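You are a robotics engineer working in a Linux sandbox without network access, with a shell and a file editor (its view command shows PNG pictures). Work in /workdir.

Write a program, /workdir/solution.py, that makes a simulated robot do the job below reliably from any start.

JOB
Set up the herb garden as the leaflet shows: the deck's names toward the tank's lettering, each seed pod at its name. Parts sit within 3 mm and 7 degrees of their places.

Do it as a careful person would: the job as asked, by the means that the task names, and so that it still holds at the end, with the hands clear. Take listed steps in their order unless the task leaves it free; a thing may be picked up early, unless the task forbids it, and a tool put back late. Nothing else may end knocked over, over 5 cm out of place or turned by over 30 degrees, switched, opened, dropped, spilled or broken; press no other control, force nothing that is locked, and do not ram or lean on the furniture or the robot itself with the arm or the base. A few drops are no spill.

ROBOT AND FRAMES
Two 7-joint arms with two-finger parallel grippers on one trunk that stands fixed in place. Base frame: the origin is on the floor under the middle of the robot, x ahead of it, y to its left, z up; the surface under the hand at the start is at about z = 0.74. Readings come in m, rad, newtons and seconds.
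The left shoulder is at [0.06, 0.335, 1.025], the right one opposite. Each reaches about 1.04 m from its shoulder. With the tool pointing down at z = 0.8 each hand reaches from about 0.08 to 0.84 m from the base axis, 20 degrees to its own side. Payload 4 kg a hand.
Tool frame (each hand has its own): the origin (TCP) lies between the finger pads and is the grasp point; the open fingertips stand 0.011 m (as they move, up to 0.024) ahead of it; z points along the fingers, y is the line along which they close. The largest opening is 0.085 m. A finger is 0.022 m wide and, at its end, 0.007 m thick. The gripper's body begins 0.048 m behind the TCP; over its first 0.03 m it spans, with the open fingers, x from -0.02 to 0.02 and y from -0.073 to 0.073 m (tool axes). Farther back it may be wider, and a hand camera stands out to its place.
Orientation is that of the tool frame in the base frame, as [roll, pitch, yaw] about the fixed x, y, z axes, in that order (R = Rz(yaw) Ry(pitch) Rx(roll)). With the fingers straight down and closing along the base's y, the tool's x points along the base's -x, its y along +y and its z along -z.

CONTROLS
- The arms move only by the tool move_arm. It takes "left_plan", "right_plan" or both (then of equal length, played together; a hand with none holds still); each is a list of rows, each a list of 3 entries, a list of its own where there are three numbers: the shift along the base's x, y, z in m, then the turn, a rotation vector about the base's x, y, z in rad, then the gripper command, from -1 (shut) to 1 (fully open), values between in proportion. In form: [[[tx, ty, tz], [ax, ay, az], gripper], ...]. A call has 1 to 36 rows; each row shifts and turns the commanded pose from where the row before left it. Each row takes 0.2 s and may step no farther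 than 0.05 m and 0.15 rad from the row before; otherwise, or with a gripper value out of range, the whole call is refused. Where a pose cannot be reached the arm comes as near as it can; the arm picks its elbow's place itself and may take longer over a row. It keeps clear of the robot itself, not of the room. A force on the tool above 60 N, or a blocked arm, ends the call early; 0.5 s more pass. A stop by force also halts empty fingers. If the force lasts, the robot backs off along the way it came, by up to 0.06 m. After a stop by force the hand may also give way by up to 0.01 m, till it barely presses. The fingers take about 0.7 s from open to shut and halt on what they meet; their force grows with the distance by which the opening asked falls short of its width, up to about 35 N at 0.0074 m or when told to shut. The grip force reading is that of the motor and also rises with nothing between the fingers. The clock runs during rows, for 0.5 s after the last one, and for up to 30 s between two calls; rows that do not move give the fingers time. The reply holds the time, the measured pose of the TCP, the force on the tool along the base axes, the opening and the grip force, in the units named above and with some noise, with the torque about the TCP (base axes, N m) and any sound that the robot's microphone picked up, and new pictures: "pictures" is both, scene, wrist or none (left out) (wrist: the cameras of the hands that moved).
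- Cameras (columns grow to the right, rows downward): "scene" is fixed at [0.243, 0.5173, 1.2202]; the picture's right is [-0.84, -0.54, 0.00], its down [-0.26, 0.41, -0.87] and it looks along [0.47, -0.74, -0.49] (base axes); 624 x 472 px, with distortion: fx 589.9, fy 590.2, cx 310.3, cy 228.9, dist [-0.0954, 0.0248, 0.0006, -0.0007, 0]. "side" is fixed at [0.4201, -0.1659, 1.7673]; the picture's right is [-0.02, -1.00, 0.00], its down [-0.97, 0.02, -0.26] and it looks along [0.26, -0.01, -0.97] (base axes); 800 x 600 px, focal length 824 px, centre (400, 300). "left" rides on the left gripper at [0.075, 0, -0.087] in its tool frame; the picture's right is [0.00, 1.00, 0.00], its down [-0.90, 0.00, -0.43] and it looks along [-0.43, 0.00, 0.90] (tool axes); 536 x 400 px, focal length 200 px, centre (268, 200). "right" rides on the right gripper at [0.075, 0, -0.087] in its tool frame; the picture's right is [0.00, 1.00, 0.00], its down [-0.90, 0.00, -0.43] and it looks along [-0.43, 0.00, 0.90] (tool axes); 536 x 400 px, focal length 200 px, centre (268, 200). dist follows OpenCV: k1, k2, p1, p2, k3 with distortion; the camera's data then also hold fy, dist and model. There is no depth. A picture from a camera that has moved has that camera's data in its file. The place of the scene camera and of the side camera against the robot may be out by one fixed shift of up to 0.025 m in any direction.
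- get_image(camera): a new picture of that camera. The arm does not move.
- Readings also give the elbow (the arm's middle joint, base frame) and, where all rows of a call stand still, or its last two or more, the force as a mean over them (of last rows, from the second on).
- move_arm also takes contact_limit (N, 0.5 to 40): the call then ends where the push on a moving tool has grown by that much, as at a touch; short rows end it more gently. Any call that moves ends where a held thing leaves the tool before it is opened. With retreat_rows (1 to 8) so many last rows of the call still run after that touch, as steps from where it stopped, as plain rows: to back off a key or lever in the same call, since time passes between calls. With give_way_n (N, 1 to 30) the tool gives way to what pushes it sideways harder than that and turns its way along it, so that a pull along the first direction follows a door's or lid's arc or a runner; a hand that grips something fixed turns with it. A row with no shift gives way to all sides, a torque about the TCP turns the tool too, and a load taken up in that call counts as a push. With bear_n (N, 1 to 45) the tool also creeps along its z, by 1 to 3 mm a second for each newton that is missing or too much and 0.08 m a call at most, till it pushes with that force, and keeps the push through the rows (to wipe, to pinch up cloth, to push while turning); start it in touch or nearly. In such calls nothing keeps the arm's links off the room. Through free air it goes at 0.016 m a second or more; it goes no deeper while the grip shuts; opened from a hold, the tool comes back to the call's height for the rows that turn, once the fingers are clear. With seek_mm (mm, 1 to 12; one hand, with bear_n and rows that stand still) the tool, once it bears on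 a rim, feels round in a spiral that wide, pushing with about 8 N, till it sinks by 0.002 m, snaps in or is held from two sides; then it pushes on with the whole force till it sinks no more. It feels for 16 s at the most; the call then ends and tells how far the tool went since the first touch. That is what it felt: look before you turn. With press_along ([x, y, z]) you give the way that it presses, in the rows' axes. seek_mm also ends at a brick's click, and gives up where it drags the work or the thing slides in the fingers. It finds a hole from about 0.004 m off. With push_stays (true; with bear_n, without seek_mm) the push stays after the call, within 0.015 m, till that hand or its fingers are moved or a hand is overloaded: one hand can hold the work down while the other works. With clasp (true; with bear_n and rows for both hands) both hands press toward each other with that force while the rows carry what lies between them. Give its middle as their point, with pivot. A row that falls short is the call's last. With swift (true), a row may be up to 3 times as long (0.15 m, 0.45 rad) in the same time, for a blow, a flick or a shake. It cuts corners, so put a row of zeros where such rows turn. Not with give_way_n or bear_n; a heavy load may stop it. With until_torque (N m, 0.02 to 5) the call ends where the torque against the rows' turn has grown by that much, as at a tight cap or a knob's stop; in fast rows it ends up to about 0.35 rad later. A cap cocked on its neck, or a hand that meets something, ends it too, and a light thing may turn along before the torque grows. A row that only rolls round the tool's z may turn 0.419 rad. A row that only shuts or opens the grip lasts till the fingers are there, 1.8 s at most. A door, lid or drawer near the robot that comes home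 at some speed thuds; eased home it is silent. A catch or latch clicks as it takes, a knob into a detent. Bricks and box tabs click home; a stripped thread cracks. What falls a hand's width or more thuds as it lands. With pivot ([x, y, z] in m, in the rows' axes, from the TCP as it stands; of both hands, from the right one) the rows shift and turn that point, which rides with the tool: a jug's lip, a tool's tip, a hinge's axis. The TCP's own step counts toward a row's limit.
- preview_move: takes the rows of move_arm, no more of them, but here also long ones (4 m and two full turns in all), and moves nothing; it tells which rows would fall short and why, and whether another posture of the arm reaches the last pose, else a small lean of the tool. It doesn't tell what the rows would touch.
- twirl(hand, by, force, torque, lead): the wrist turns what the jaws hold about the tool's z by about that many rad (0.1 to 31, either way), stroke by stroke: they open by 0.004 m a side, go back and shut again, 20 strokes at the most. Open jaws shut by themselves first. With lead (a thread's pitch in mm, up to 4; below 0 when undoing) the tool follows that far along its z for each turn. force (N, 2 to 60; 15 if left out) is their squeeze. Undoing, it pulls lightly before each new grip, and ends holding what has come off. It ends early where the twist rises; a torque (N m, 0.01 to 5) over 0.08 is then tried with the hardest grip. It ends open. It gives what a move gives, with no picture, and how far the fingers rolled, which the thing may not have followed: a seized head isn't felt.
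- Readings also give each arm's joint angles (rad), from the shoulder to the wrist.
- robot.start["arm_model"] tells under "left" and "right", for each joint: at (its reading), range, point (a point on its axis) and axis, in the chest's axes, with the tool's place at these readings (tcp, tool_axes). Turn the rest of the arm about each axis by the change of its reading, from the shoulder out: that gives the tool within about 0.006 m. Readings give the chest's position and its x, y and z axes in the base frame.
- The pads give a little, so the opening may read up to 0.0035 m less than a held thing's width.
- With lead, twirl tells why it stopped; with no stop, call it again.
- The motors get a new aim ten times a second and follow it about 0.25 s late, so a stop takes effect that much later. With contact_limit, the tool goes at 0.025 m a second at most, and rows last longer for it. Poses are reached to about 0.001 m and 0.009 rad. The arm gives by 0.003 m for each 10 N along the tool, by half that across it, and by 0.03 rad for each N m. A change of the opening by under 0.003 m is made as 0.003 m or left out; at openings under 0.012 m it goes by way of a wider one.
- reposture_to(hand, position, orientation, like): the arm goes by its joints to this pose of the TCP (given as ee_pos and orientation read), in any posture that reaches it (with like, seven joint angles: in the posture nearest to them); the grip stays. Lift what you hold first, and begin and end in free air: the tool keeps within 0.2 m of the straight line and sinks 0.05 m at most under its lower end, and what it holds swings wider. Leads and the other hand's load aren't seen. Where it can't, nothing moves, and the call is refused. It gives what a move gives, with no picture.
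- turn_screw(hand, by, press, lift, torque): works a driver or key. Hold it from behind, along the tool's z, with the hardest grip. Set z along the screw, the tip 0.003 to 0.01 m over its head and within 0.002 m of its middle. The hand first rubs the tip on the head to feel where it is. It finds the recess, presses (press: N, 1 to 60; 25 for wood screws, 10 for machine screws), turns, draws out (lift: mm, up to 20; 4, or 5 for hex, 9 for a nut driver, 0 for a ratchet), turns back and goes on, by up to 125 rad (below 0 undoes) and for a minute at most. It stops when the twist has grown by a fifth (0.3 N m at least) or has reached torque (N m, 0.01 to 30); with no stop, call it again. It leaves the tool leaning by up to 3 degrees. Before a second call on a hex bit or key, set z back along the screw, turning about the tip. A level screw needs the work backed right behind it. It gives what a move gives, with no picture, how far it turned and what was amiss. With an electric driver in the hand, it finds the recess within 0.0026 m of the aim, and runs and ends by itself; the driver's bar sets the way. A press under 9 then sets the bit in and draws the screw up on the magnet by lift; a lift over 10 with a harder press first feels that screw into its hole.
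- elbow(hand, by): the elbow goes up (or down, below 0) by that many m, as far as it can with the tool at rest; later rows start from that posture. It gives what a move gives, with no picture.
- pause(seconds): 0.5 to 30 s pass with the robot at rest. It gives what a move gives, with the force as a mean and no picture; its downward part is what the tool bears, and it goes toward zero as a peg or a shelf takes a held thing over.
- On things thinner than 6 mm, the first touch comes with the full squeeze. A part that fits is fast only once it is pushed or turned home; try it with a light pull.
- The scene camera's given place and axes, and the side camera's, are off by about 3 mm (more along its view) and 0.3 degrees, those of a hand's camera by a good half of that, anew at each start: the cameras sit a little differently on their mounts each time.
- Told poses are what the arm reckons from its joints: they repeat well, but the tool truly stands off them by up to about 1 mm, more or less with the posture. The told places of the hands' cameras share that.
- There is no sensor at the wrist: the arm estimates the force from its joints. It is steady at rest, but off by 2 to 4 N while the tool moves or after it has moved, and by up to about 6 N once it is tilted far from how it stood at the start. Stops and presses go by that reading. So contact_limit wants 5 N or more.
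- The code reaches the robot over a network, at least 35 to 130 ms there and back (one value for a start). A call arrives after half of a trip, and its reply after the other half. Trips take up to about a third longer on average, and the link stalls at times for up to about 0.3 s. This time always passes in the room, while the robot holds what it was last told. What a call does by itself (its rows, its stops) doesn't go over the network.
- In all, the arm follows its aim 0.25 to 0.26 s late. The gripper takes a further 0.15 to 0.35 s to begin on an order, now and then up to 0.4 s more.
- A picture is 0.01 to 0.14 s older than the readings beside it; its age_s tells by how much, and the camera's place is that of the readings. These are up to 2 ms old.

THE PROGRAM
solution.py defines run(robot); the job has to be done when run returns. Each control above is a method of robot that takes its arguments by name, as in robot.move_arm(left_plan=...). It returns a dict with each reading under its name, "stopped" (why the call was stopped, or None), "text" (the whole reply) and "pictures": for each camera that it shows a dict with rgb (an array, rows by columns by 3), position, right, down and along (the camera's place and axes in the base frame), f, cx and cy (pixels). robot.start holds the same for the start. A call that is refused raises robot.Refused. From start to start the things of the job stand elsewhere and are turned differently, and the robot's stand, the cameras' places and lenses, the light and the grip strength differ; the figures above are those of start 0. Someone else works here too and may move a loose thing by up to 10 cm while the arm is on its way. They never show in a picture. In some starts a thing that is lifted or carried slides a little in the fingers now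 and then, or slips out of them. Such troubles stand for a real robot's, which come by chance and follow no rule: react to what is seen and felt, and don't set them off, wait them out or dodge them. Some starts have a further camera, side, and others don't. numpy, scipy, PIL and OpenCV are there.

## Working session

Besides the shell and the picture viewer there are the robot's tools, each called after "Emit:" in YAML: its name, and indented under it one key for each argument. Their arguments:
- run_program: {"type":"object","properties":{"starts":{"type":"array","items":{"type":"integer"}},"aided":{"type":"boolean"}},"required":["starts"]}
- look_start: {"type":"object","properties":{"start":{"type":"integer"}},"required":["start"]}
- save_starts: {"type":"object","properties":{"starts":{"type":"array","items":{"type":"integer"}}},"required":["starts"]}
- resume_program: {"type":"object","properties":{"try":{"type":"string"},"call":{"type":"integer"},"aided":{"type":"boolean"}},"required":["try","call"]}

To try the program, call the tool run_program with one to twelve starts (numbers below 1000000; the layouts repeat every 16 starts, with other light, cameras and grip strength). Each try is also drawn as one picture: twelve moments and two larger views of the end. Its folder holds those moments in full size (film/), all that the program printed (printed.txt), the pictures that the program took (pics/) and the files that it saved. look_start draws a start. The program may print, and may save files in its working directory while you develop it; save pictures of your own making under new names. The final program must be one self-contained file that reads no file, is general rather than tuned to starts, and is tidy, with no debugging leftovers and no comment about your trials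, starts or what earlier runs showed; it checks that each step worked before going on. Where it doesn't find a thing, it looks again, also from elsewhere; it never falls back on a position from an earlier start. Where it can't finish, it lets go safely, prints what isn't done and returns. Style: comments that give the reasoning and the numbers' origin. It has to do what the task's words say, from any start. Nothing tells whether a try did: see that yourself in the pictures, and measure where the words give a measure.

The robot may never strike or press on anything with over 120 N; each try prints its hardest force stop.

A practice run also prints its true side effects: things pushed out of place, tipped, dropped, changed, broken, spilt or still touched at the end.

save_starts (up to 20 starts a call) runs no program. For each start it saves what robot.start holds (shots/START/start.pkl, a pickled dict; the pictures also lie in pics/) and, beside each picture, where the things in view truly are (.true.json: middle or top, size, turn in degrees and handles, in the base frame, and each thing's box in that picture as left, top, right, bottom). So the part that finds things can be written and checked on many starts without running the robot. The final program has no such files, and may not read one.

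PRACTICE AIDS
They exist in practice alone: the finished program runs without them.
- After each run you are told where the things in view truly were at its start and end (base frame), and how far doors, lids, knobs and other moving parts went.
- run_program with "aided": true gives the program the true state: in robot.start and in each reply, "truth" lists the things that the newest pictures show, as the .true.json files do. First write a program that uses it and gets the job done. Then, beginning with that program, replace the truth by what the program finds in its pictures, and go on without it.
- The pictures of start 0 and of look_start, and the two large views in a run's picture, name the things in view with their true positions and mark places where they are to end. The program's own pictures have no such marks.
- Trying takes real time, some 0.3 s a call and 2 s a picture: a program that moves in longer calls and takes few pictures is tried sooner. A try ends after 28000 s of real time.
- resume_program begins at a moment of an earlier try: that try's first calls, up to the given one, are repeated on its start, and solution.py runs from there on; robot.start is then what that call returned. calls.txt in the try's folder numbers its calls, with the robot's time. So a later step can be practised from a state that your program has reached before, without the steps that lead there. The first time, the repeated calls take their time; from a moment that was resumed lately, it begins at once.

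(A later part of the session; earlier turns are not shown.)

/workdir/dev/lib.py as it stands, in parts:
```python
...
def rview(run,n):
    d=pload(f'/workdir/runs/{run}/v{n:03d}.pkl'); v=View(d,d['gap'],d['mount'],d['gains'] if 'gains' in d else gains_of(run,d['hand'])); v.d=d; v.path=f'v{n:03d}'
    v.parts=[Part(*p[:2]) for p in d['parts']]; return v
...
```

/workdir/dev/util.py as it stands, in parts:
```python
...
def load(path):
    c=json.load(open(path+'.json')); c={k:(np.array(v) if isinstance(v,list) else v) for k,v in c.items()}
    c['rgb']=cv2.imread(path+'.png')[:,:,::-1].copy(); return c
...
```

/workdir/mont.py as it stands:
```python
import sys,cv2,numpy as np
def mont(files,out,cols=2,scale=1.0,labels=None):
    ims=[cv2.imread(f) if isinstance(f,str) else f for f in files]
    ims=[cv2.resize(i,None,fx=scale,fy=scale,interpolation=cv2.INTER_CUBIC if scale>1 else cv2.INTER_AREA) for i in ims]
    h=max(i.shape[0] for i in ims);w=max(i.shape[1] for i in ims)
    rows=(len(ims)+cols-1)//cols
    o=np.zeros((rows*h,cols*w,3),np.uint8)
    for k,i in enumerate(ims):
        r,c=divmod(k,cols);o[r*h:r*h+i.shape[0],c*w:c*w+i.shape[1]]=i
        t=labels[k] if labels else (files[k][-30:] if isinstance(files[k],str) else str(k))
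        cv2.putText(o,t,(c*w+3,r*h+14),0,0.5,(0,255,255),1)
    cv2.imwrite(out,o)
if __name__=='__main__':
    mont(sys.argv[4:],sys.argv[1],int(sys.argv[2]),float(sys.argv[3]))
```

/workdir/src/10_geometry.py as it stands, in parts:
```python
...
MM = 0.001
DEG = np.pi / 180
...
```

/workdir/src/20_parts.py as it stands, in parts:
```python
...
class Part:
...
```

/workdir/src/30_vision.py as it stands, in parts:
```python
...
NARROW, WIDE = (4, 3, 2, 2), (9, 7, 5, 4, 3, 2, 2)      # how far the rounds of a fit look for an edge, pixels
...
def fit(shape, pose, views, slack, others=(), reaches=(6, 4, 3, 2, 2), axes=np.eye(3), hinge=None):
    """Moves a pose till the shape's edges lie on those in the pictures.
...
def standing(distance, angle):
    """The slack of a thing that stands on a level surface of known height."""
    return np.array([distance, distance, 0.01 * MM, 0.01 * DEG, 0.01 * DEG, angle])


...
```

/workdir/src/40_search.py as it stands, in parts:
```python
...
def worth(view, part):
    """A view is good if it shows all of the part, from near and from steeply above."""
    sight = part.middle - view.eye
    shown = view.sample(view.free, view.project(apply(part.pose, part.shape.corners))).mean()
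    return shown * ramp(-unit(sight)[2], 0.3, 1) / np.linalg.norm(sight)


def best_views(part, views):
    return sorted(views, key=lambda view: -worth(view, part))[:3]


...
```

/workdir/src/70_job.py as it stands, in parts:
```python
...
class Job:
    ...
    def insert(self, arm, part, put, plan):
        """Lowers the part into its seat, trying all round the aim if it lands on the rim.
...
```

```bash
cd /workdir && cat src/70_job.py; cat dev/hooks.py; cat lg.sh; cat dev/ed.py
```

```text
# ---------------------------------------------------------------- the job

TRIES = 10      # for each part
# Where the hands go to picture the table: each view takes in about 0.5 by 0.3 m.
SURVEY = {"left": ((0.44, 0.18), (0.62, 0.18), (0.60, -0.03), (0.44, -0.03)),
          "right": ((0.44, -0.26), (0.62, -0.26), (0.62, -0.50), (0.44, -0.50))}


class Job:
    def __init__(self, robot):
        self.right, self.left = self.arms = Arm(robot, "right"), Arm(robot, "left")
        self.bench = Bench()

    # ------------------------------------------------------------ getting about and looking

    def park(self, arm):
        spot = np.array([0.42, 0.40 * arm.side, 1.02])
        if np.linalg.norm(arm.aim[:3, 3] - spot) > 0.03:
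            rest = tool_pose(spot, azimuth_of(arm.aim) - 0.5 * arm.twist(arm.aim), 0)
            arm.move(*arm.route(arm.aim, rest, self.bench.obstacles))

    def make_way(self, arm):
        self.park(self.left if arm is self.right else self.right)

    def look_from(self, arm, tools):
        """Pictures from those of the tool poses that the arm can reach."""
        self.make_way(arm)
        views = []
        for tool in tools:
            route = arm.route(arm.aim, tool, self.bench.obstacles)
            if arm.can_follow(route):
                with suppress(Setback):
                    arm.move(*route)
                    views.append(arm.look())
        return views

    def survey(self, arm, aside=0.0):
        tools = [tool_pose((x, y + aside * arm.side, TABLE_Z + 0.2), 0, 22 * DEG) for x, y in SURVEY[arm.name]]
        return self.look_from(arm, [raised(tool, self.bench.obstacles) for tool in tools])

    def look_around(self, point):
        arm = self.left if point[1] > -0.03 else self.right
        return self.look_from(arm, viewpoints(arm, point, self.bench.obstacles))

    def take_stock(self):
        """Looks for what is lost: round where it was last, then all over the table, then further out."""
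        bench = self.bench
        for aside in (None, None, 0.0, 0.12):
            for part in list(bench.lost) if aside is None else bench.lost[:1]:
                if part in bench.lost:
                    views = (self.look_around(part.middle) if aside is None else
                             self.survey(self.left, aside) + self.survey(self.right, aside))
                    if views:
                        bench.review(views)
                        bench.search(views)
        for seat in bench.seats:
            if seat.part in bench.lost and seat.felt_home:
                print(f"The {seat.kind} doesn't show well; it was felt to go home and is nowhere else.")
                bench.accept(seat.part)
            elif seat.part in bench.lost:
                bench.unseat(seat.part)

    def calibrate(self, arm, deck):
        """Finds how the arm's camera sits, from three sides of the deck. Returns the pictures."""
        for _ in range(3):
            views = self.look_from(arm, [tool_pose(deck.middle + 0.075 * Z, -arm.side * azimuth * DEG, lean * DEG)
                                         for azimuth, lean in ((110, 0), (20, 18), (-70, 0))])
            if len(views) < 2:
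                raise Setback("the deck is out of reach")
            mount, found = fit_mount(deck, views, self.bench.but(deck))
            note("mount", arm.name, desc(mount), round(found.match, 2), len(views), vs(Part("deck", found.pose)))  #dev
            if found.match > CERTAIN:
                arm.mount, deck.pose = mount, found.pose
                break
            found = find("deck", TABLE_Z, views[-1:], [])      # it was moved meanwhile
            if found.score > FOUND:
                deck.pose = found.pose
        return views

    def prepare(self):
        """Finds the kit, trues the cameras and reads the deck. Tells whether the deck was found."""
        bench = self.bench
        for aside in (0.0, 0.12):
            shots = [(arm, view) for arm in (self.left, self.right) for view in self.survey(arm, aside)]
            views = [view for _, view in shots]
            found = find("deck", TABLE_Z, views, [])
            if found.score > FOUND:
                break
        else:
            return False
        deck = next(part for part in bench.lost if part.kind == "deck")
        deck.pose = found.pose
        bench.accept(deck)
        self.calibrate(self.right, deck)
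        herbs = read_herbs(deck, self.calibrate(self.left, deck))
        for arm, view in shots:
            view.remount(arm.mount)
        bench.search(views)
        found = find("leaflet", TABLE_Z + 4 * MM, views, bench.parts)
        note(herbs, "leaflet", found.match, desc(found.pose))  #dev
        if found.score > FOUND and found.pose[0, 2] > 0:        # it leans away from the robot
            bench.parts.append(Part("leaflet", found.pose))
        self.take_stock()
        bench.seats = leaflet_order(herbs)
        bench.seats[0].part = next(iter(bench.loose("tank")), None)
        return True

    # ------------------------------------------------------------ one part

    def feasible(self, part, options):
        """The first of the plans that its arm can follow, by the robot's own preview."""
        bench = self.bench
        if options: note(" options", len(options))  #dev
        while options:
            plan, arm = options[0], options[0].arm
            self.make_way(arm)
            if arm.can_follow(arm.route(arm.aim, plan.pick, bench.parts)
                              + arm.route(plan.pick, plan.put, bench.but(part), plan.hanging)):
                return plan
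            options = [other for other in options[:200] if not other.is_like(plan)]

    def choose(self, seat):
        """A loose part for the seat and a plan for it.

        Seats are filled from the left, so the part that is worst for the right arm goes first.
        """
        bench = self.bench
        for part in sorted(bench.loose(seat.kind), key=lambda part: -np.linalg.norm(part.middle - self.right.shoulder)):
            plan = self.feasible(part, sorted(plans(self.arms, part, seat.pose, bench.parts),
                                              key=lambda plan: plan.cost + sum(map(plan.is_like, seat.failures))))
            if plan:
                return part, plan

    def lay_aside(self, part, helps):
        """A plan that takes the part to the first stopover that helps."""
        for stop in filter(helps, stopovers(part, self.bench.parts)):
            plan = self.feasible(part, plans(self.arms, part, stop, self.bench.parts))
            if plan:
                return part, plan

    def detour(self, seat):
        """Where no part can go to the seat directly: a plan that brings that nearer.

        Best, the part is laid so that it can go next; else more upright, else just in the open.
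        If it can't be taken at all, a neighbour is cleared away.
        """
        bench = self.bench
        for wanted in bench.loose(seat.kind):
            near = [part for part in bench.but(wanted) if part.kind not in ("tank", "leaflet")
                    and not bench.seat_of(part) and np.linalg.norm(part.middle - wanted.middle) < 0.1]
            steps = [(wanted, lambda stop: plans(self.arms, Part(seat.kind, stop), seat.pose, bench.but(wanted))),
                     (wanted, lambda stop: stop[2, 2] > wanted.pose[2, 2] - 0.3),
                     *((part, lambda stop: stop[2, 2] > -0.5) for part in near)]
            for part, helps in steps:
                found = self.lay_aside(part, helps)
                if found:
                    return found

    def pick(self, part, plan):
        """Takes the part. Returns its pose in the tool's frame."""
        arm, bench = plan.arm, self.bench
        part.pose, arm.opening = plan.start, plan.width + 2 * PLAY
        arm.move(*arm.route(arm.aim, plan.pick, bench.parts)[:-1])
        view = arm.look()
        seen = bench.refit(part, [view], 6 * MM).score > FOUND
        if bench.review([view]) or not seen or np.linalg.norm(part.pose[:3, 3] - plan.start[:3, 3]) > 5 * MM:
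            raise Setback("things aren't where they were")
        if not arm.feel(part.pose @ plan.grip, 10 * MM):
            raise Setback("the fingers met something")
        arm.settle(part.pose @ plan.grip, 0.6 * MM)
        if bench.refit(part, [arm.look()], 3 * MM).refuted:
            raise Setback("it isn't between the fingers")
        arm.settle(part.pose @ plan.grip, 0.6 * MM)
        arm.set_opening(max(0, plan.width - HANDLING[part.kind].squeeze * MM))
        note(" gap", arm.gap, arm.reply[arm.name + "_gripper_force"])  #dev
        if not plan.width - 2.7 * MM < arm.gap < plan.width + 2 * MM:
            raise Setback("the jaws didn't close on it as they should")
        arm.held_gap = arm.gap
        # The jaws centre the part and square it to the pads; along them it stays where it was seen.
        error = inverse(arm.pose) @ part.pose @ plan.grip
        return shift(error[:3, 3] * (X + Z)) @ turn(rotation_between(np.eye(4), error) * Y) @ inverse(plan.grip)

    def in_hand(self, arm, part, hold, view):
        part.pose = view.tool @ hold
        hinge = inverse(hold)[:3, 3]
        found = fit(part.shape, part.pose, [view], [3 * MM, 0.5 * MM, 2 * MM, 0.5 * DEG, 3 * DEG, 0.5 * DEG],
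                    self.bench.but(part), axes=view.tool[:3, :3], hinge=hinge)
        note(" held", part.kind, f"m{found.match:.2f} n{found.count:.0f}", dpose(hold, inverse(view.tool) @ found.pose), vs(Part(part.kind, found.pose)), "was", vs(part, view.tool))  #dev
        if found.count > 80 and found.match > 0.6 and part.kind not in ROUND:
            part.pose = found.pose
        return inverse(view.tool) @ part.pose

    def sight_seat(self, arm, part, hold, seat, play):
        """Looks at the seat and at the part in the hand. Returns the hold as it is now."""
        bench, view = self.bench, arm.look()
        hold = self.in_hand(arm, part, hold, view)
        landmark, before = bench.landmark, seat.pose
        if bench.refit(landmark, [view], play).refuted or np.linalg.norm(seat.pose[:3, 3] - before[:3, 3]) > 10 * MM:
            raise Setback("the garden isn't where it was")
        if seat.under.part is not landmark and seat.under.kind != "post":
            bench.refit(seat.under.part, [view], 2 * MM)
        return hold

    def insert(self, arm, part, put, plan):
        """Lowers the part into its seat, trying all round the aim if it lands on the rim.

        Tells whether it went all the way; else it is far enough in to fall home.
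        """
        depth = HANDLING[part.kind].depth * MM
        # Where the fingers would land on the deck before the part is home, it falls the last bit.
        body, others = gripper_points(plan.width), self.bench.but(part)
        short = next((k * MM for k in range(6) if crowding(apply(lifted(put, (k - 0.5) * MM), body), others) < np.inf),
                     6 * MM)
        start, rim = depth + 3 * MM, np.inf
        for k in range(16):
            # A sunflower spiral with 1.8 mm between neighbours; the tightest seat takes in 1.5 mm each way.
            above = shift(1 * MM * np.sqrt(k) * np.array([np.cos(2.4 * k), np.sin(2.4 * k)]), start) @ put
            arm.move(lifted(arm.aim, max(0, above[2, 3] - arm.aim[2, 3])), above, step=20 * MM)
            arm.settle(above)
            arm.feel(lifted(arm.aim, (short or -3 * MM) - start), 2 * MM, rim)
            high = arm.pose[2, 3] - put[2, 3]
            note(" down", k, f"short {short / MM:.0f}", dpose(put, arm.pose), vs(Part(part.kind, put @ inverse(plan.grip))))  #dev
            if high < max(depth / 2, short + 2 * MM) or high < depth - 12 * MM:
                return high < short + 2 * MM
            if arm.pose[2, 3] > rim + 2.5 * MM:     # it has left the rim for something higher
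                break
            start, rim = max(start, high + 3 * MM), min(rim, arm.pose[2, 3])
        raise Setback("it doesn't go in")

    def put(self, part, plan, hold, seat):
        arm, bench = plan.arm, self.bench
        others = bench.but(part)
        arm.rise(others, plan.hanging)
        hold = self.in_hand(arm, part, hold, arm.look())  #dev

        def over(height):
            return lifted(nearest_like(part.kind, seat.pose, plan.goal) @ inverse(hold), height)

        arm.move(*arm.route(arm.aim, over(0), others, plan.hanging)[:-1])
        hold = self.sight_seat(arm, part, hold, seat, 6 * MM)
        above = over((HANDLING[part.kind].depth + 7) * MM)
        arm.move(raised(above, others, plan.hanging))
        if not arm.feel(above, 5 * MM):
            raise Setback("it met something on the way down")
        arm.settle(above)
        hold = self.sight_seat(arm, part, hold, seat, 2 * MM)
        seat.felt_home = self.insert(arm, part, over(0), plan)
        part.pose = nearest_like(part.kind, seat.pose, plan.goal)
        arm.set_opening(plan.width + 8 * MM)
        arm.rise(bench.parts)
        found = bench.refit(part, [arm.look()], 2 * MM)
        seat.part = part
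        # One view can't tell how the post and the hood lean.
        if not (seat.felt_home and found.score > FOUND and seat.holds(found.pose)) or part.kind in TALL:
            bench.doubt(part)

    def set_down(self, part, plan, tool):
        """Lowers the part in the hand till it stands; tool is the pose at which it should."""
        arm, bench = plan.arm, self.bench
        arm.move(*arm.route(arm.aim, tool, bench.but(part) + bench.lost, plan.hanging)[:-1])
        arm.feel(lifted(tool, -2 * MM), 3 * MM)

    def let_go(self, part, plan):
        """Opens the hand and withdraws it. Where the part lies now has to be seen anew."""
        arm, bench = plan.arm, self.bench
        if arm.gap < plan.width + 3 * MM:       # it was in the hand, so it is somewhere below
            part.pose = shift(arm.pose[:2, 3] - plan.pick[:2, 3], 0) @ plan.start
        arm.set_opening(plan.width + 2 * PLAY)
        bench.doubt(part)
        arm.rise(bench.obstacles)

    def recover(self, part, plan, seat):
        """After a setback. What is still held goes back to where it was taken."""
        arm, bench = plan.arm, self.bench
        at_seat = np.linalg.norm(arm.pose[:2, 3] - (seat.pose @ plan.grip)[:2, 3]) < 0.06 and arm.gap < plan.width + 3 * MM
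        fell = not arm.held_gap
        with suppress(Setback):
            if arm.held_gap:
                self.set_down(part, plan, plan.pick)
        self.let_go(part, plan)
        if at_seat:     # the seat may not be where it was thought, or the part may have dropped into it
            bench.doubt(bench.landmark)
            if seat.under.kind != "tank":
                bench.doubt(seat.under.part)
            if fell and part.kind == seat.kind:
                part.pose, seat.part, seat.felt_home = seat.pose, part, False

    def install(self, seat):
        """One go at filling a seat. Tells whether another is worth it."""
        direct = self.choose(seat)
        part, plan = direct or self.detour(seat) or (None, None)
        if not plan:
            print(f"No way was found to take the {seat.kind} to its place.")
            seat.dead_ends += 1
            for part in self.bench.loose(seat.kind):    # it may have been mistaken
                self.bench.doubt(part)
            self.take_stock()
            return seat.dead_ends < 3
        note("==", part.kind, "DETOUR" * (not direct), plan.arm.name, f"cost {plan.cost:.1f}", tdesc(plan.arm, plan.pick), "->", tdesc(plan.arm, plan.put), DEV["time"])  #dev
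        try:
            hold = self.pick(part, plan)
            if direct:
                self.put(part, plan, hold, seat)
            else:
                self.set_down(part, plan, plan.goal @ inverse(hold))
                self.let_go(part, plan)
        except Setback as setback:
            print(f"The {part.kind}: {setback}.")
            note(" SETBACK", vs(part))  #dev
            self.recover(part, plan, seat)
        self.take_stock()
        if not seat.part:
            seat.failures.append(plan)
        return len(seat.failures) < TRIES

    # ------------------------------------------------------------ all parts

    def empty_seats(self):
        return [seat for seat in self.bench.seats if not seat.part]

    def assemble(self):
        going = self.prepare()
        while going and self.bench.landmark and self.empty_seats():
            going = self.install(self.empty_seats()[0])

    def report(self):
        missing = [seat.kind for seat in self.empty_seats()] if self.bench.seats else list(KIT)
        if self.bench.lost:
            print("Not found: " + ", ".join(part.kind for part in self.bench.lost))
        print("Not in place: " + ", ".join(missing) if missing else "The garden is set up.")


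def run(robot):
    job = Job(robot)
    try:
        job.assemble()
    except Setback as setback:
        print(f"Stopped: {setback}.")
    for arm in job.arms:
        with suppress(Setback):
            job.park(arm)
    job.report()


# ======== development hooks (not part of the final program)
import pickle, time as _time
np.set_printoptions(precision=1, suppress=True, linewidth=200)
DEV = dict(n=0, truth=None)
import re
def note(*a): print(re.sub(r'stopped in row (\d+) \(\w+ hand\): the force on the tool changed by as much as was asked; the commanded pose now lies on the row.s line, as far along as the tool got',r'TOUCH\1',' '.join(map(str,a))))
def desc(T):
    e=Rotation.from_matrix(T[:3,:3]).as_euler('xyz')/DEG
    return f"[{T[0,3]*1000:.1f} {T[1,3]*1000:.1f} {T[2,3]*1000:.1f} | {e[0]:.1f} {e[1]:.1f} {e[2]:.1f}]"
def dpose(a,b,short=False):
    return f"{(b[:3,3]-a[:3,3])*1000}{rotation_between(a,b)/DEG}".replace('  ',' ')
def tdesc(arm,T): return f"az {azimuth_of(T)/DEG%360:.0f} lean {np.arcsin(T[2,0])/DEG:.0f} tw {arm.twist(T)/DEG:.0f} st {arm.stretch(T):.3f}"
def sounds(arm): return [l for l in arm.reply['text'].split('\n') if 'sound' in l]
def tkind(t):
    n=t['name'].split(); return n[0] if n[1]=='pod' else 'hood' if n[1]=='lamp' else n[1]
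def vs(part,tool=None):
    T=[t for t in DEV['truth'] or [] if tkind(t)==part.kind]
    if not T: return desc(part.pose)
    c=part.shape.corners; mid=apply(part.pose,(c.min(0)+c.max(0))/2)
    t=min(T,key=lambda t:np.linalg.norm(mid-t['centre']))
    tilt=np.degrees(np.arccos(np.clip(part.pose[2,2],-1,1))); e=mid-t['centre']
    if tool is not None and (np.linalg.norm(e)>2.6*MM or abs(t['tilt']-tilt)>2.5 and abs(180-t['tilt']-tilt)>2.5):
        return f"SLIDE tool {-tool[:3,:3].T@e*1000} tilt {tilt:.1f}/{t['tilt']}"
    return f"<{e*1000} yaw {heading(part.pose[:3,0])/DEG:.1f}/{t['yaw']:.0f} tilt {tilt:.1f}/{t['tilt']} z {t['foot_top_z'][0]}>".replace('  ',' ')
_read=Arm.read
def _read2(self,reply):
    _read(self,reply)
    DEV['time']=reply['time_s']
    if reply.get('truth'): DEV['truth']=reply['truth']
    if reply.get('stopped') or 'short' in reply['text'] or sounds(self): note('   !',self.name,reply['time_s'],reply.get('stopped'),[l for l in reply['text'].split('\n') if 'short' in l or 'sound' in l])
Arm.read=_read2
_look=Arm.look
def _look2(self):
    v=_look(self); v.n=DEV['n']; pic=self.reply['pictures'][self.name]; job=DEV.get('job')
    d=dict(pic); d['rgb']=cv2.imencode('.png',pic['rgb'])[1]
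    d.update(tool=self.pose,gap=self.gap,hand=self.name,truth=self.reply.get('truth'),tag='',mount=self.mount,gains=self.gains,held=self.held_gap,time=self.reply['time_s'],
             parts=[(p.kind,p.pose) for p in job.bench.parts],lost=[(p.kind,p.pose) for p in job.bench.lost],seats=[(s.kind,s.part.pose if s.part else None) for s in job.bench.seats])
    pickle.dump(d,open(f"v{DEV['n']:03d}.pkl",'wb')); print(f"  (v{DEV['n']:03d})",end=''); DEV['n']+=1
    return v
Arm.look=_look2
_init=Job.__init__
def _init2(self,robot): _init(self,robot); DEV['job']=self
Job.__init__=_init2
_run=run
def run(robot):
    try: _run(robot)
    finally: print('\n'*2400)
#!/bin/bash
# short log of a run: lg.sh RUN [regex]
grep -v '^-*$' runs/$1/printed.txt | grep -E "${2:-^==|DOUBT|SLIDE|SETBACK|^The|^Not|^Stop|search|down [1-9]|PUSH|short:|Error|left the|thud|mount|leaflet}" | sed 's/  */ /g; s/(v[0-9]*) (v[0-9]*) (v/(v/g' | cut -c1-${W:-150}
def sub(f,a,b,n=1):
    f='/workdir/'+f; s=open(f).read(); assert s.count(a)>=1,(f,a); assert n!=1 or s.count(a)==1,(f,a,s.count(a)); open(f,'w').write(s.replace(a,b))
def between(f,a,b,new):
    f='/workdir/'+f; s=open(f).read(); i=s.index(a); j=s.index(b,i) if b else len(s); open(f,'w').write(s[:i]+new+s[j:])
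G,K,V,S,A,P,B,J=('src/'+n+'.py' for n in '10_geometry 20_parts 30_vision 40_search 50_arm 60_plan 65_bench 70_job'.split())
H='dev/hooks.py'
```

```bash
cd /workdir && ls dev runs | head -120; ls runs/021_start116 | head -20; ls runs/021_start116/*.pkl | wc -l; for f in dev/lib.py dev/off.py dev/load.py; do [ -f $f ] && cat $f; done
```

```text
dev:
aid.py
ba.py
ba2.py
base.py
base2.py
base3.py
cases.py
col.py
drop.py
e1.py
e2.py
e3.py
e4.py
ed.py
gmove.py
hooks.py
lib.py
regress.py
util.py

runs:
002_start0
003_start0
003_start1
004_start0
006_start0
007_start0
008_start1
008_start2
008_start3
008_start4
008_start5
008_start6
009_start5
010_start1
011_start5
012_start7
012_start8
013_start10
013_start11
013_start12
013_start13
013_start14
013_start15
013_start24
013_start9
014_start100
014_start101
014_start102
014_start103
014_start104
014_start105
014_start106
014_start107
014_start108
014_start109
014_start110
014_start111
015_start0
015_start1
015_start3
015_start6
016_start0
016_start1
016_start2
016_start3
017_start1
017_start3
017_start4
017_start5
018_start1
018_start3
018_start4
018_start5
019_start2
019_start6
019_start7
019_start8
020_start112
020_start113
020_start114
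020_start115
020_start116
020_start117
020_start118
020_start119
020_start120
020_start121
020_start122
020_start123
021_start103
021_start104
021_start108
021_start116
021_start119
021_start120
021_start121
021_start123
calls.txt
film
film.png
pics
printed.txt
solution.py
v000.pkl
v001.pkl
v002.pkl
v003.pkl
v004.pkl
v005.pkl
v006.pkl
v007.pkl
v008.pkl
v009.pkl
v010.pkl
v011.pkl
v012.pkl
v013.pkl
121
import sys,glob,json,os,pickle
sys.path.insert(0,'/workdir/dev'); sys.path.insert(0,'/workdir')
for _f in sorted(glob.glob('/workdir/src/[0-9]*.py')): exec(compile(open(_f).read(),_f,'exec'),globals())
from util import load
from mont import mont
np.set_printoptions(precision=4, suppress=True, linewidth=170)
_CAM=np.array([[0,1,0],[-0.903,0,-0.4296],[-0.4296,0,0.903]])
def tool_of(c):
    A=unit(np.array([c[k] for k in('right','down','along')]))
    R=Rotation.from_matrix(A.T@np.linalg.inv(_CAM.T)).as_matrix()
    T=np.eye(4);T[:3,:3]=R;T[:3,3]=c['position']-R@np.array([0.0748,0,-0.0877]); return T
def lview(path,gap=0.0852,mount=np.eye(4)):
    c=load(path); v=View(c,gap,mount); v.path=path; return v
def flat(x,y,yaw,z=0.74): return shift(x,y,z)@turn(yaw*DEG*Z)
def desc(T):
    e=Rotation.from_matrix(T[:3,:3]).as_euler('xyz')/DEG
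    return f"[{T[0,3]*1000:.1f} {T[1,3]*1000:.1f} {T[2,3]*1000:.1f}] rpy[{e[0]:.1f} {e[1]:.1f} {e[2]:.1f}]"
def draw(view,items,scale=4,pad=14,others=(),full=False,gamma=0.8):
    im=cv2.resize((255*(view.rgb[:,:,::-1]/255)**gamma).astype(np.uint8),None,fx=scale,fy=scale,interpolation=cv2.INTER_CUBIC)
    allp=[]
    for shape,pose in items:
        for g in visible_edges(shape,pose,view,others):
            paint,P,O=g[:3]
            off,n,s=find_edges(view,paint,P,O,2); q=view.project(P); allp.append(q)
            for a,o,k in zip(q,off,s):
                cv2.circle(im,tuple(np.round((a+0.5)*scale-0.5).astype(int)),1,(0,255,0) if k>0.2 and abs(o)<1 else (0,0,255) if k>0.2 else (255,0,255),-1)
    if allp and not full:
        q=np.vstack(allp); lo=np.maximum(q.min(0)-pad,0).astype(int)*scale; hi=(q.max(0)+pad).astype(int)*scale
        im=im[lo[1]:hi[1],lo[0]:hi[0]]
    return im
def pload(f):
    d=pickle.load(open(f,'rb')); d['rgb']=cv2.imdecode(d['rgb'],1); return d
def pview(f,mount=np.eye(4)):
    d=pload(f); v=View(d,d['gap'],mount); v.d=d; v.path=os.path.basename(f); return v
_G={}
def gains_of(run,hand):
    if (run,hand) not in _G:
        f=f"/workdir/shots/{run.split('start')[1]}/start.pkl"
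        _G[run,hand]=View(pickle.load(open(f,'rb'))['pictures'][hand],OPEN).balance()
    return _G[run,hand]
def survey_views(run,n=8):
    V=[rview(run,i) for i in range(n)]; M={}
    import re
    for h,t,e in re.findall(r'mount (\w+) \[(.*?) \| (.*?)\]',open(f'/workdir/runs/{run}/printed.txt').read()):
        M[h]=shift(np.array(t.split(),float)*MM)@turn(np.array(e.split(),float)*DEG)
    for v in V: v.remount(M[v.d['hand']])
    return V
def rview(run,n):
    d=pload(f'/workdir/runs/{run}/v{n:03d}.pkl'); v=View(d,d['gap'],d['mount'],d['gains'] if 'gains' in d else gains_of(run,d['hand'])); v.d=d; v.path=f'v{n:03d}'
    v.parts=[Part(*p[:2]) for p in d['parts']]; return v
def crop(v,c=(268,230),r=(90,80),s=3):
    im=v.rgb[max(0,c[1]-r[1]):c[1]+r[1],max(0,c[0]-r[0]):c[0]+r[0],::-1]
    return cv2.resize((255*(im/255)**0.8).astype(np.uint8),None,fx=s,fy=s,interpolation=cv2.INTER_CUBIC)
```

```bash
cd /workdir && cat > dev/e5.py <<'EOF'
import sys; sys.path.insert(0,'/workdir/dev')
from lib import *
def note(*a): pass
for run in sorted(os.listdir('runs')):
    if run[:3] not in ('020','021'): continue
    n=len(glob.glob(f'runs/{run}/v*.pkl'))
    groups={'post':[], 'hood':[]}
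    for i in range(n-25,n):
        d=pickle.load(open(f'runs/{run}/v{i:03d}.pkl','rb'))
        s=d['seats']; lost=[k for k,_ in d['lost']]
        if s[-1][1] is not None and lost==['hood']: groups['hood'].append(i)
        elif s[-2][1] is not None and lost==['post']: groups['post'].append(i)
    line=run
    for g,ids in groups.items():
        V=[rview(run,i) for i in ids[-3:]]
        parts=V[-1].parts+[Part(*p) for p in V[-1].d['lost']]
        line+=f' | {g}'
        for p in parts:
            if p.kind!='dome': continue
            shown=[v for v in best_views(p,V) if worth(v,p)>2.5]
            if not shown: line+=' ----'; continue
            oth=[o for o in parts if o is not p]
            f=fit(p.shape,p.pose,shown,standing(2*MM,2*DEG),oth,NARROW)
            line+=f' {f.match:.2f}/{f.count:.0f}'
    # what the same test gives on an empty seat: views taken before the first dome
    print(line)
EOF
python dev/e5.py
```

```text
020_start112 | post 1.00/36 0.98/29 1.00/36 0.98/36 | hood 0.00/0 1.00/0 1.00/1 1.00/2
020_start113 | post 1.00/35 0.98/33 0.95/36 0.99/36 | hood 1.00/1 1.00/1 1.00/2 1.00/1
020_start114 | post 0.99/36 1.00/36 1.00/36 0.97/36 | hood 1.00/2 1.00/1 1.00/1 0.00/0
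020_start115 | post 0.98/36 0.94/36 0.98/36 0.98/36 | hood 0.00/0 0.79/1 1.00/1 0.39/3
020_start116 | post 0.96/36 1.00/36 1.00/36 0.98/36 | hood 0.00/0 1.00/2 1.00/2 0.00/0
020_start117 | post 0.98/28 0.99/36 0.98/36 1.00/36 | hood 0.96/4 1.00/1 0.90/2 1.00/1
020_start118 | post 0.89/36 0.84/36 0.91/36 1.00/25 | hood 0.75/2 0.83/2 0.95/3 0.76/6
020_start119 | post 0.99/36 0.98/36 0.94/36 0.98/36 | hood 1.00/3 1.00/2 0.99/4 1.00/2
020_start120 | post 1.00/36 1.00/35 1.00/32 0.98/36 | hood 0.71/2 0.64/2 0.58/2 0.61/4
020_start121 | post 1.00/36 1.00/36 1.00/36 0.99/36 | hood 1.00/3 1.00/2 1.00/1 1.00/2
020_start122 | post 0.99/36 1.00/28 0.97/36 1.00/36 | hood 0.89/2 0.89/5 0.83/2 0.79/2Traceback (most recent call last):
  File "/workdir/dev/e5.py", line 16, in <module>
    parts=V[-1].parts+[Part(*p) for p in V[-1].d['lost']]
          ~^^^^
IndexError: list index out of range
```

```bash
cd /workdir && cat > dev/e5.py <<'EOF'
import sys; sys.path.insert(0,'/workdir/dev')
from lib import *
def note(*a): pass
for run in sorted(os.listdir('runs')):
    if run[:3] not in ('020','021'): continue
    n=len(glob.glob(f'runs/{run}/v*.pkl')); res=[]
    for i in range(n-55,n):
        d=pickle.load(open(f'runs/{run}/v{i:03d}.pkl','rb'))
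        seated=[p for k,p in d['seats'] if k=='dome' and p is not None]
        if not seated or d['held']: continue
        v=rview(run,i); parts=v.parts+[Part(*p) for p in d['lost'] if any(s is not None and np.allclose(s,p[1]) for _,s in d['seats'])]
        for p in v.parts:
            if p.kind=='dome' and any(np.allclose(p.pose,s) for s in seated) and worth(v,p)>2.5:
                f=fit(p.shape,p.pose,[v],standing(2*MM,2*DEG),[o for o in parts if o is not p],NARROW)
                if f.count>24: res.append((round(f.match,2),i))
    print(run,len(res),sorted(res)[:5])
EOF
python dev/e5.py
```

```text
020_start112 13 [(0.94, 110), (0.95, 108), (0.97, 108), (0.99, 108), (0.99, 109)]
020_start113 13 [(0.9, 105), (0.96, 105), (0.96, 106), (0.97, 105), (1.0, 85)]
020_start114 12 [(0.97, 109), (0.98, 110), (0.98, 110), (1.0, 85), (1.0, 91)]
020_start115 14 [(0.89, 105), (0.93, 105), (0.93, 105), (0.96, 105), (0.97, 106)]
020_start116 12 [(0.9, 110), (0.97, 111), (0.98, 109), (1.0, 85), (1.0, 91)]
020_start117 12 [(0.97, 117), (0.97, 118), (0.99, 116), (1.0, 97), (1.0, 103)]
020_start118 12 [(0.74, 108), (0.81, 109), (0.86, 108), (0.87, 108), (0.87, 109)]
020_start119 12 [(0.93, 110), (0.94, 90), (0.94, 109), (0.95, 110), (0.98, 110)]
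020_start120 13 [(0.96, 113), (1.0, 85), (1.0, 91), (1.0, 97), (1.0, 112)]
020_start121 12 [(0.99, 128), (1.0, 101), (1.0, 107), (1.0, 113), (1.0, 128)]
020_start122 13 [(0.94, 119), (0.97, 119), (0.99, 120), (0.99, 120), (1.0, 94)]
020_start123 13 [(0.94, 105), (0.97, 104), (0.98, 105), (0.99, 106), (1.0, 85)]
021_start103 12 [(0.94, 105), (0.96, 104), (0.99, 105), (0.99, 106), (1.0, 85)]
021_start104 13 [(1.0, 98), (1.0, 104), (1.0, 110), (1.0, 117), (1.0, 117)]
021_start108 14 [(0.95, 104), (0.97, 105), (0.97, 106), (1.0, 85), (1.0, 91)]
021_start116 12 [(0.93, 110), (0.98, 111), (1.0, 90), (1.0, 96), (1.0, 102)]
021_start119 12 [(0.8, 97), (0.91, 104), (0.92, 91), (0.94, 85), (0.95, 105)]
021_start120 13 [(0.98, 105), (0.99, 105), (1.0, 85), (1.0, 91), (1.0, 97)]
021_start121 12 [(0.97, 104), (0.98, 105), (0.99, 106), (1.0, 85), (1.0, 91)]
021_start123 12 [(0.94, 114), (0.97, 116), (1.0, 85), (1.0, 91), (1.0, 107)]
```

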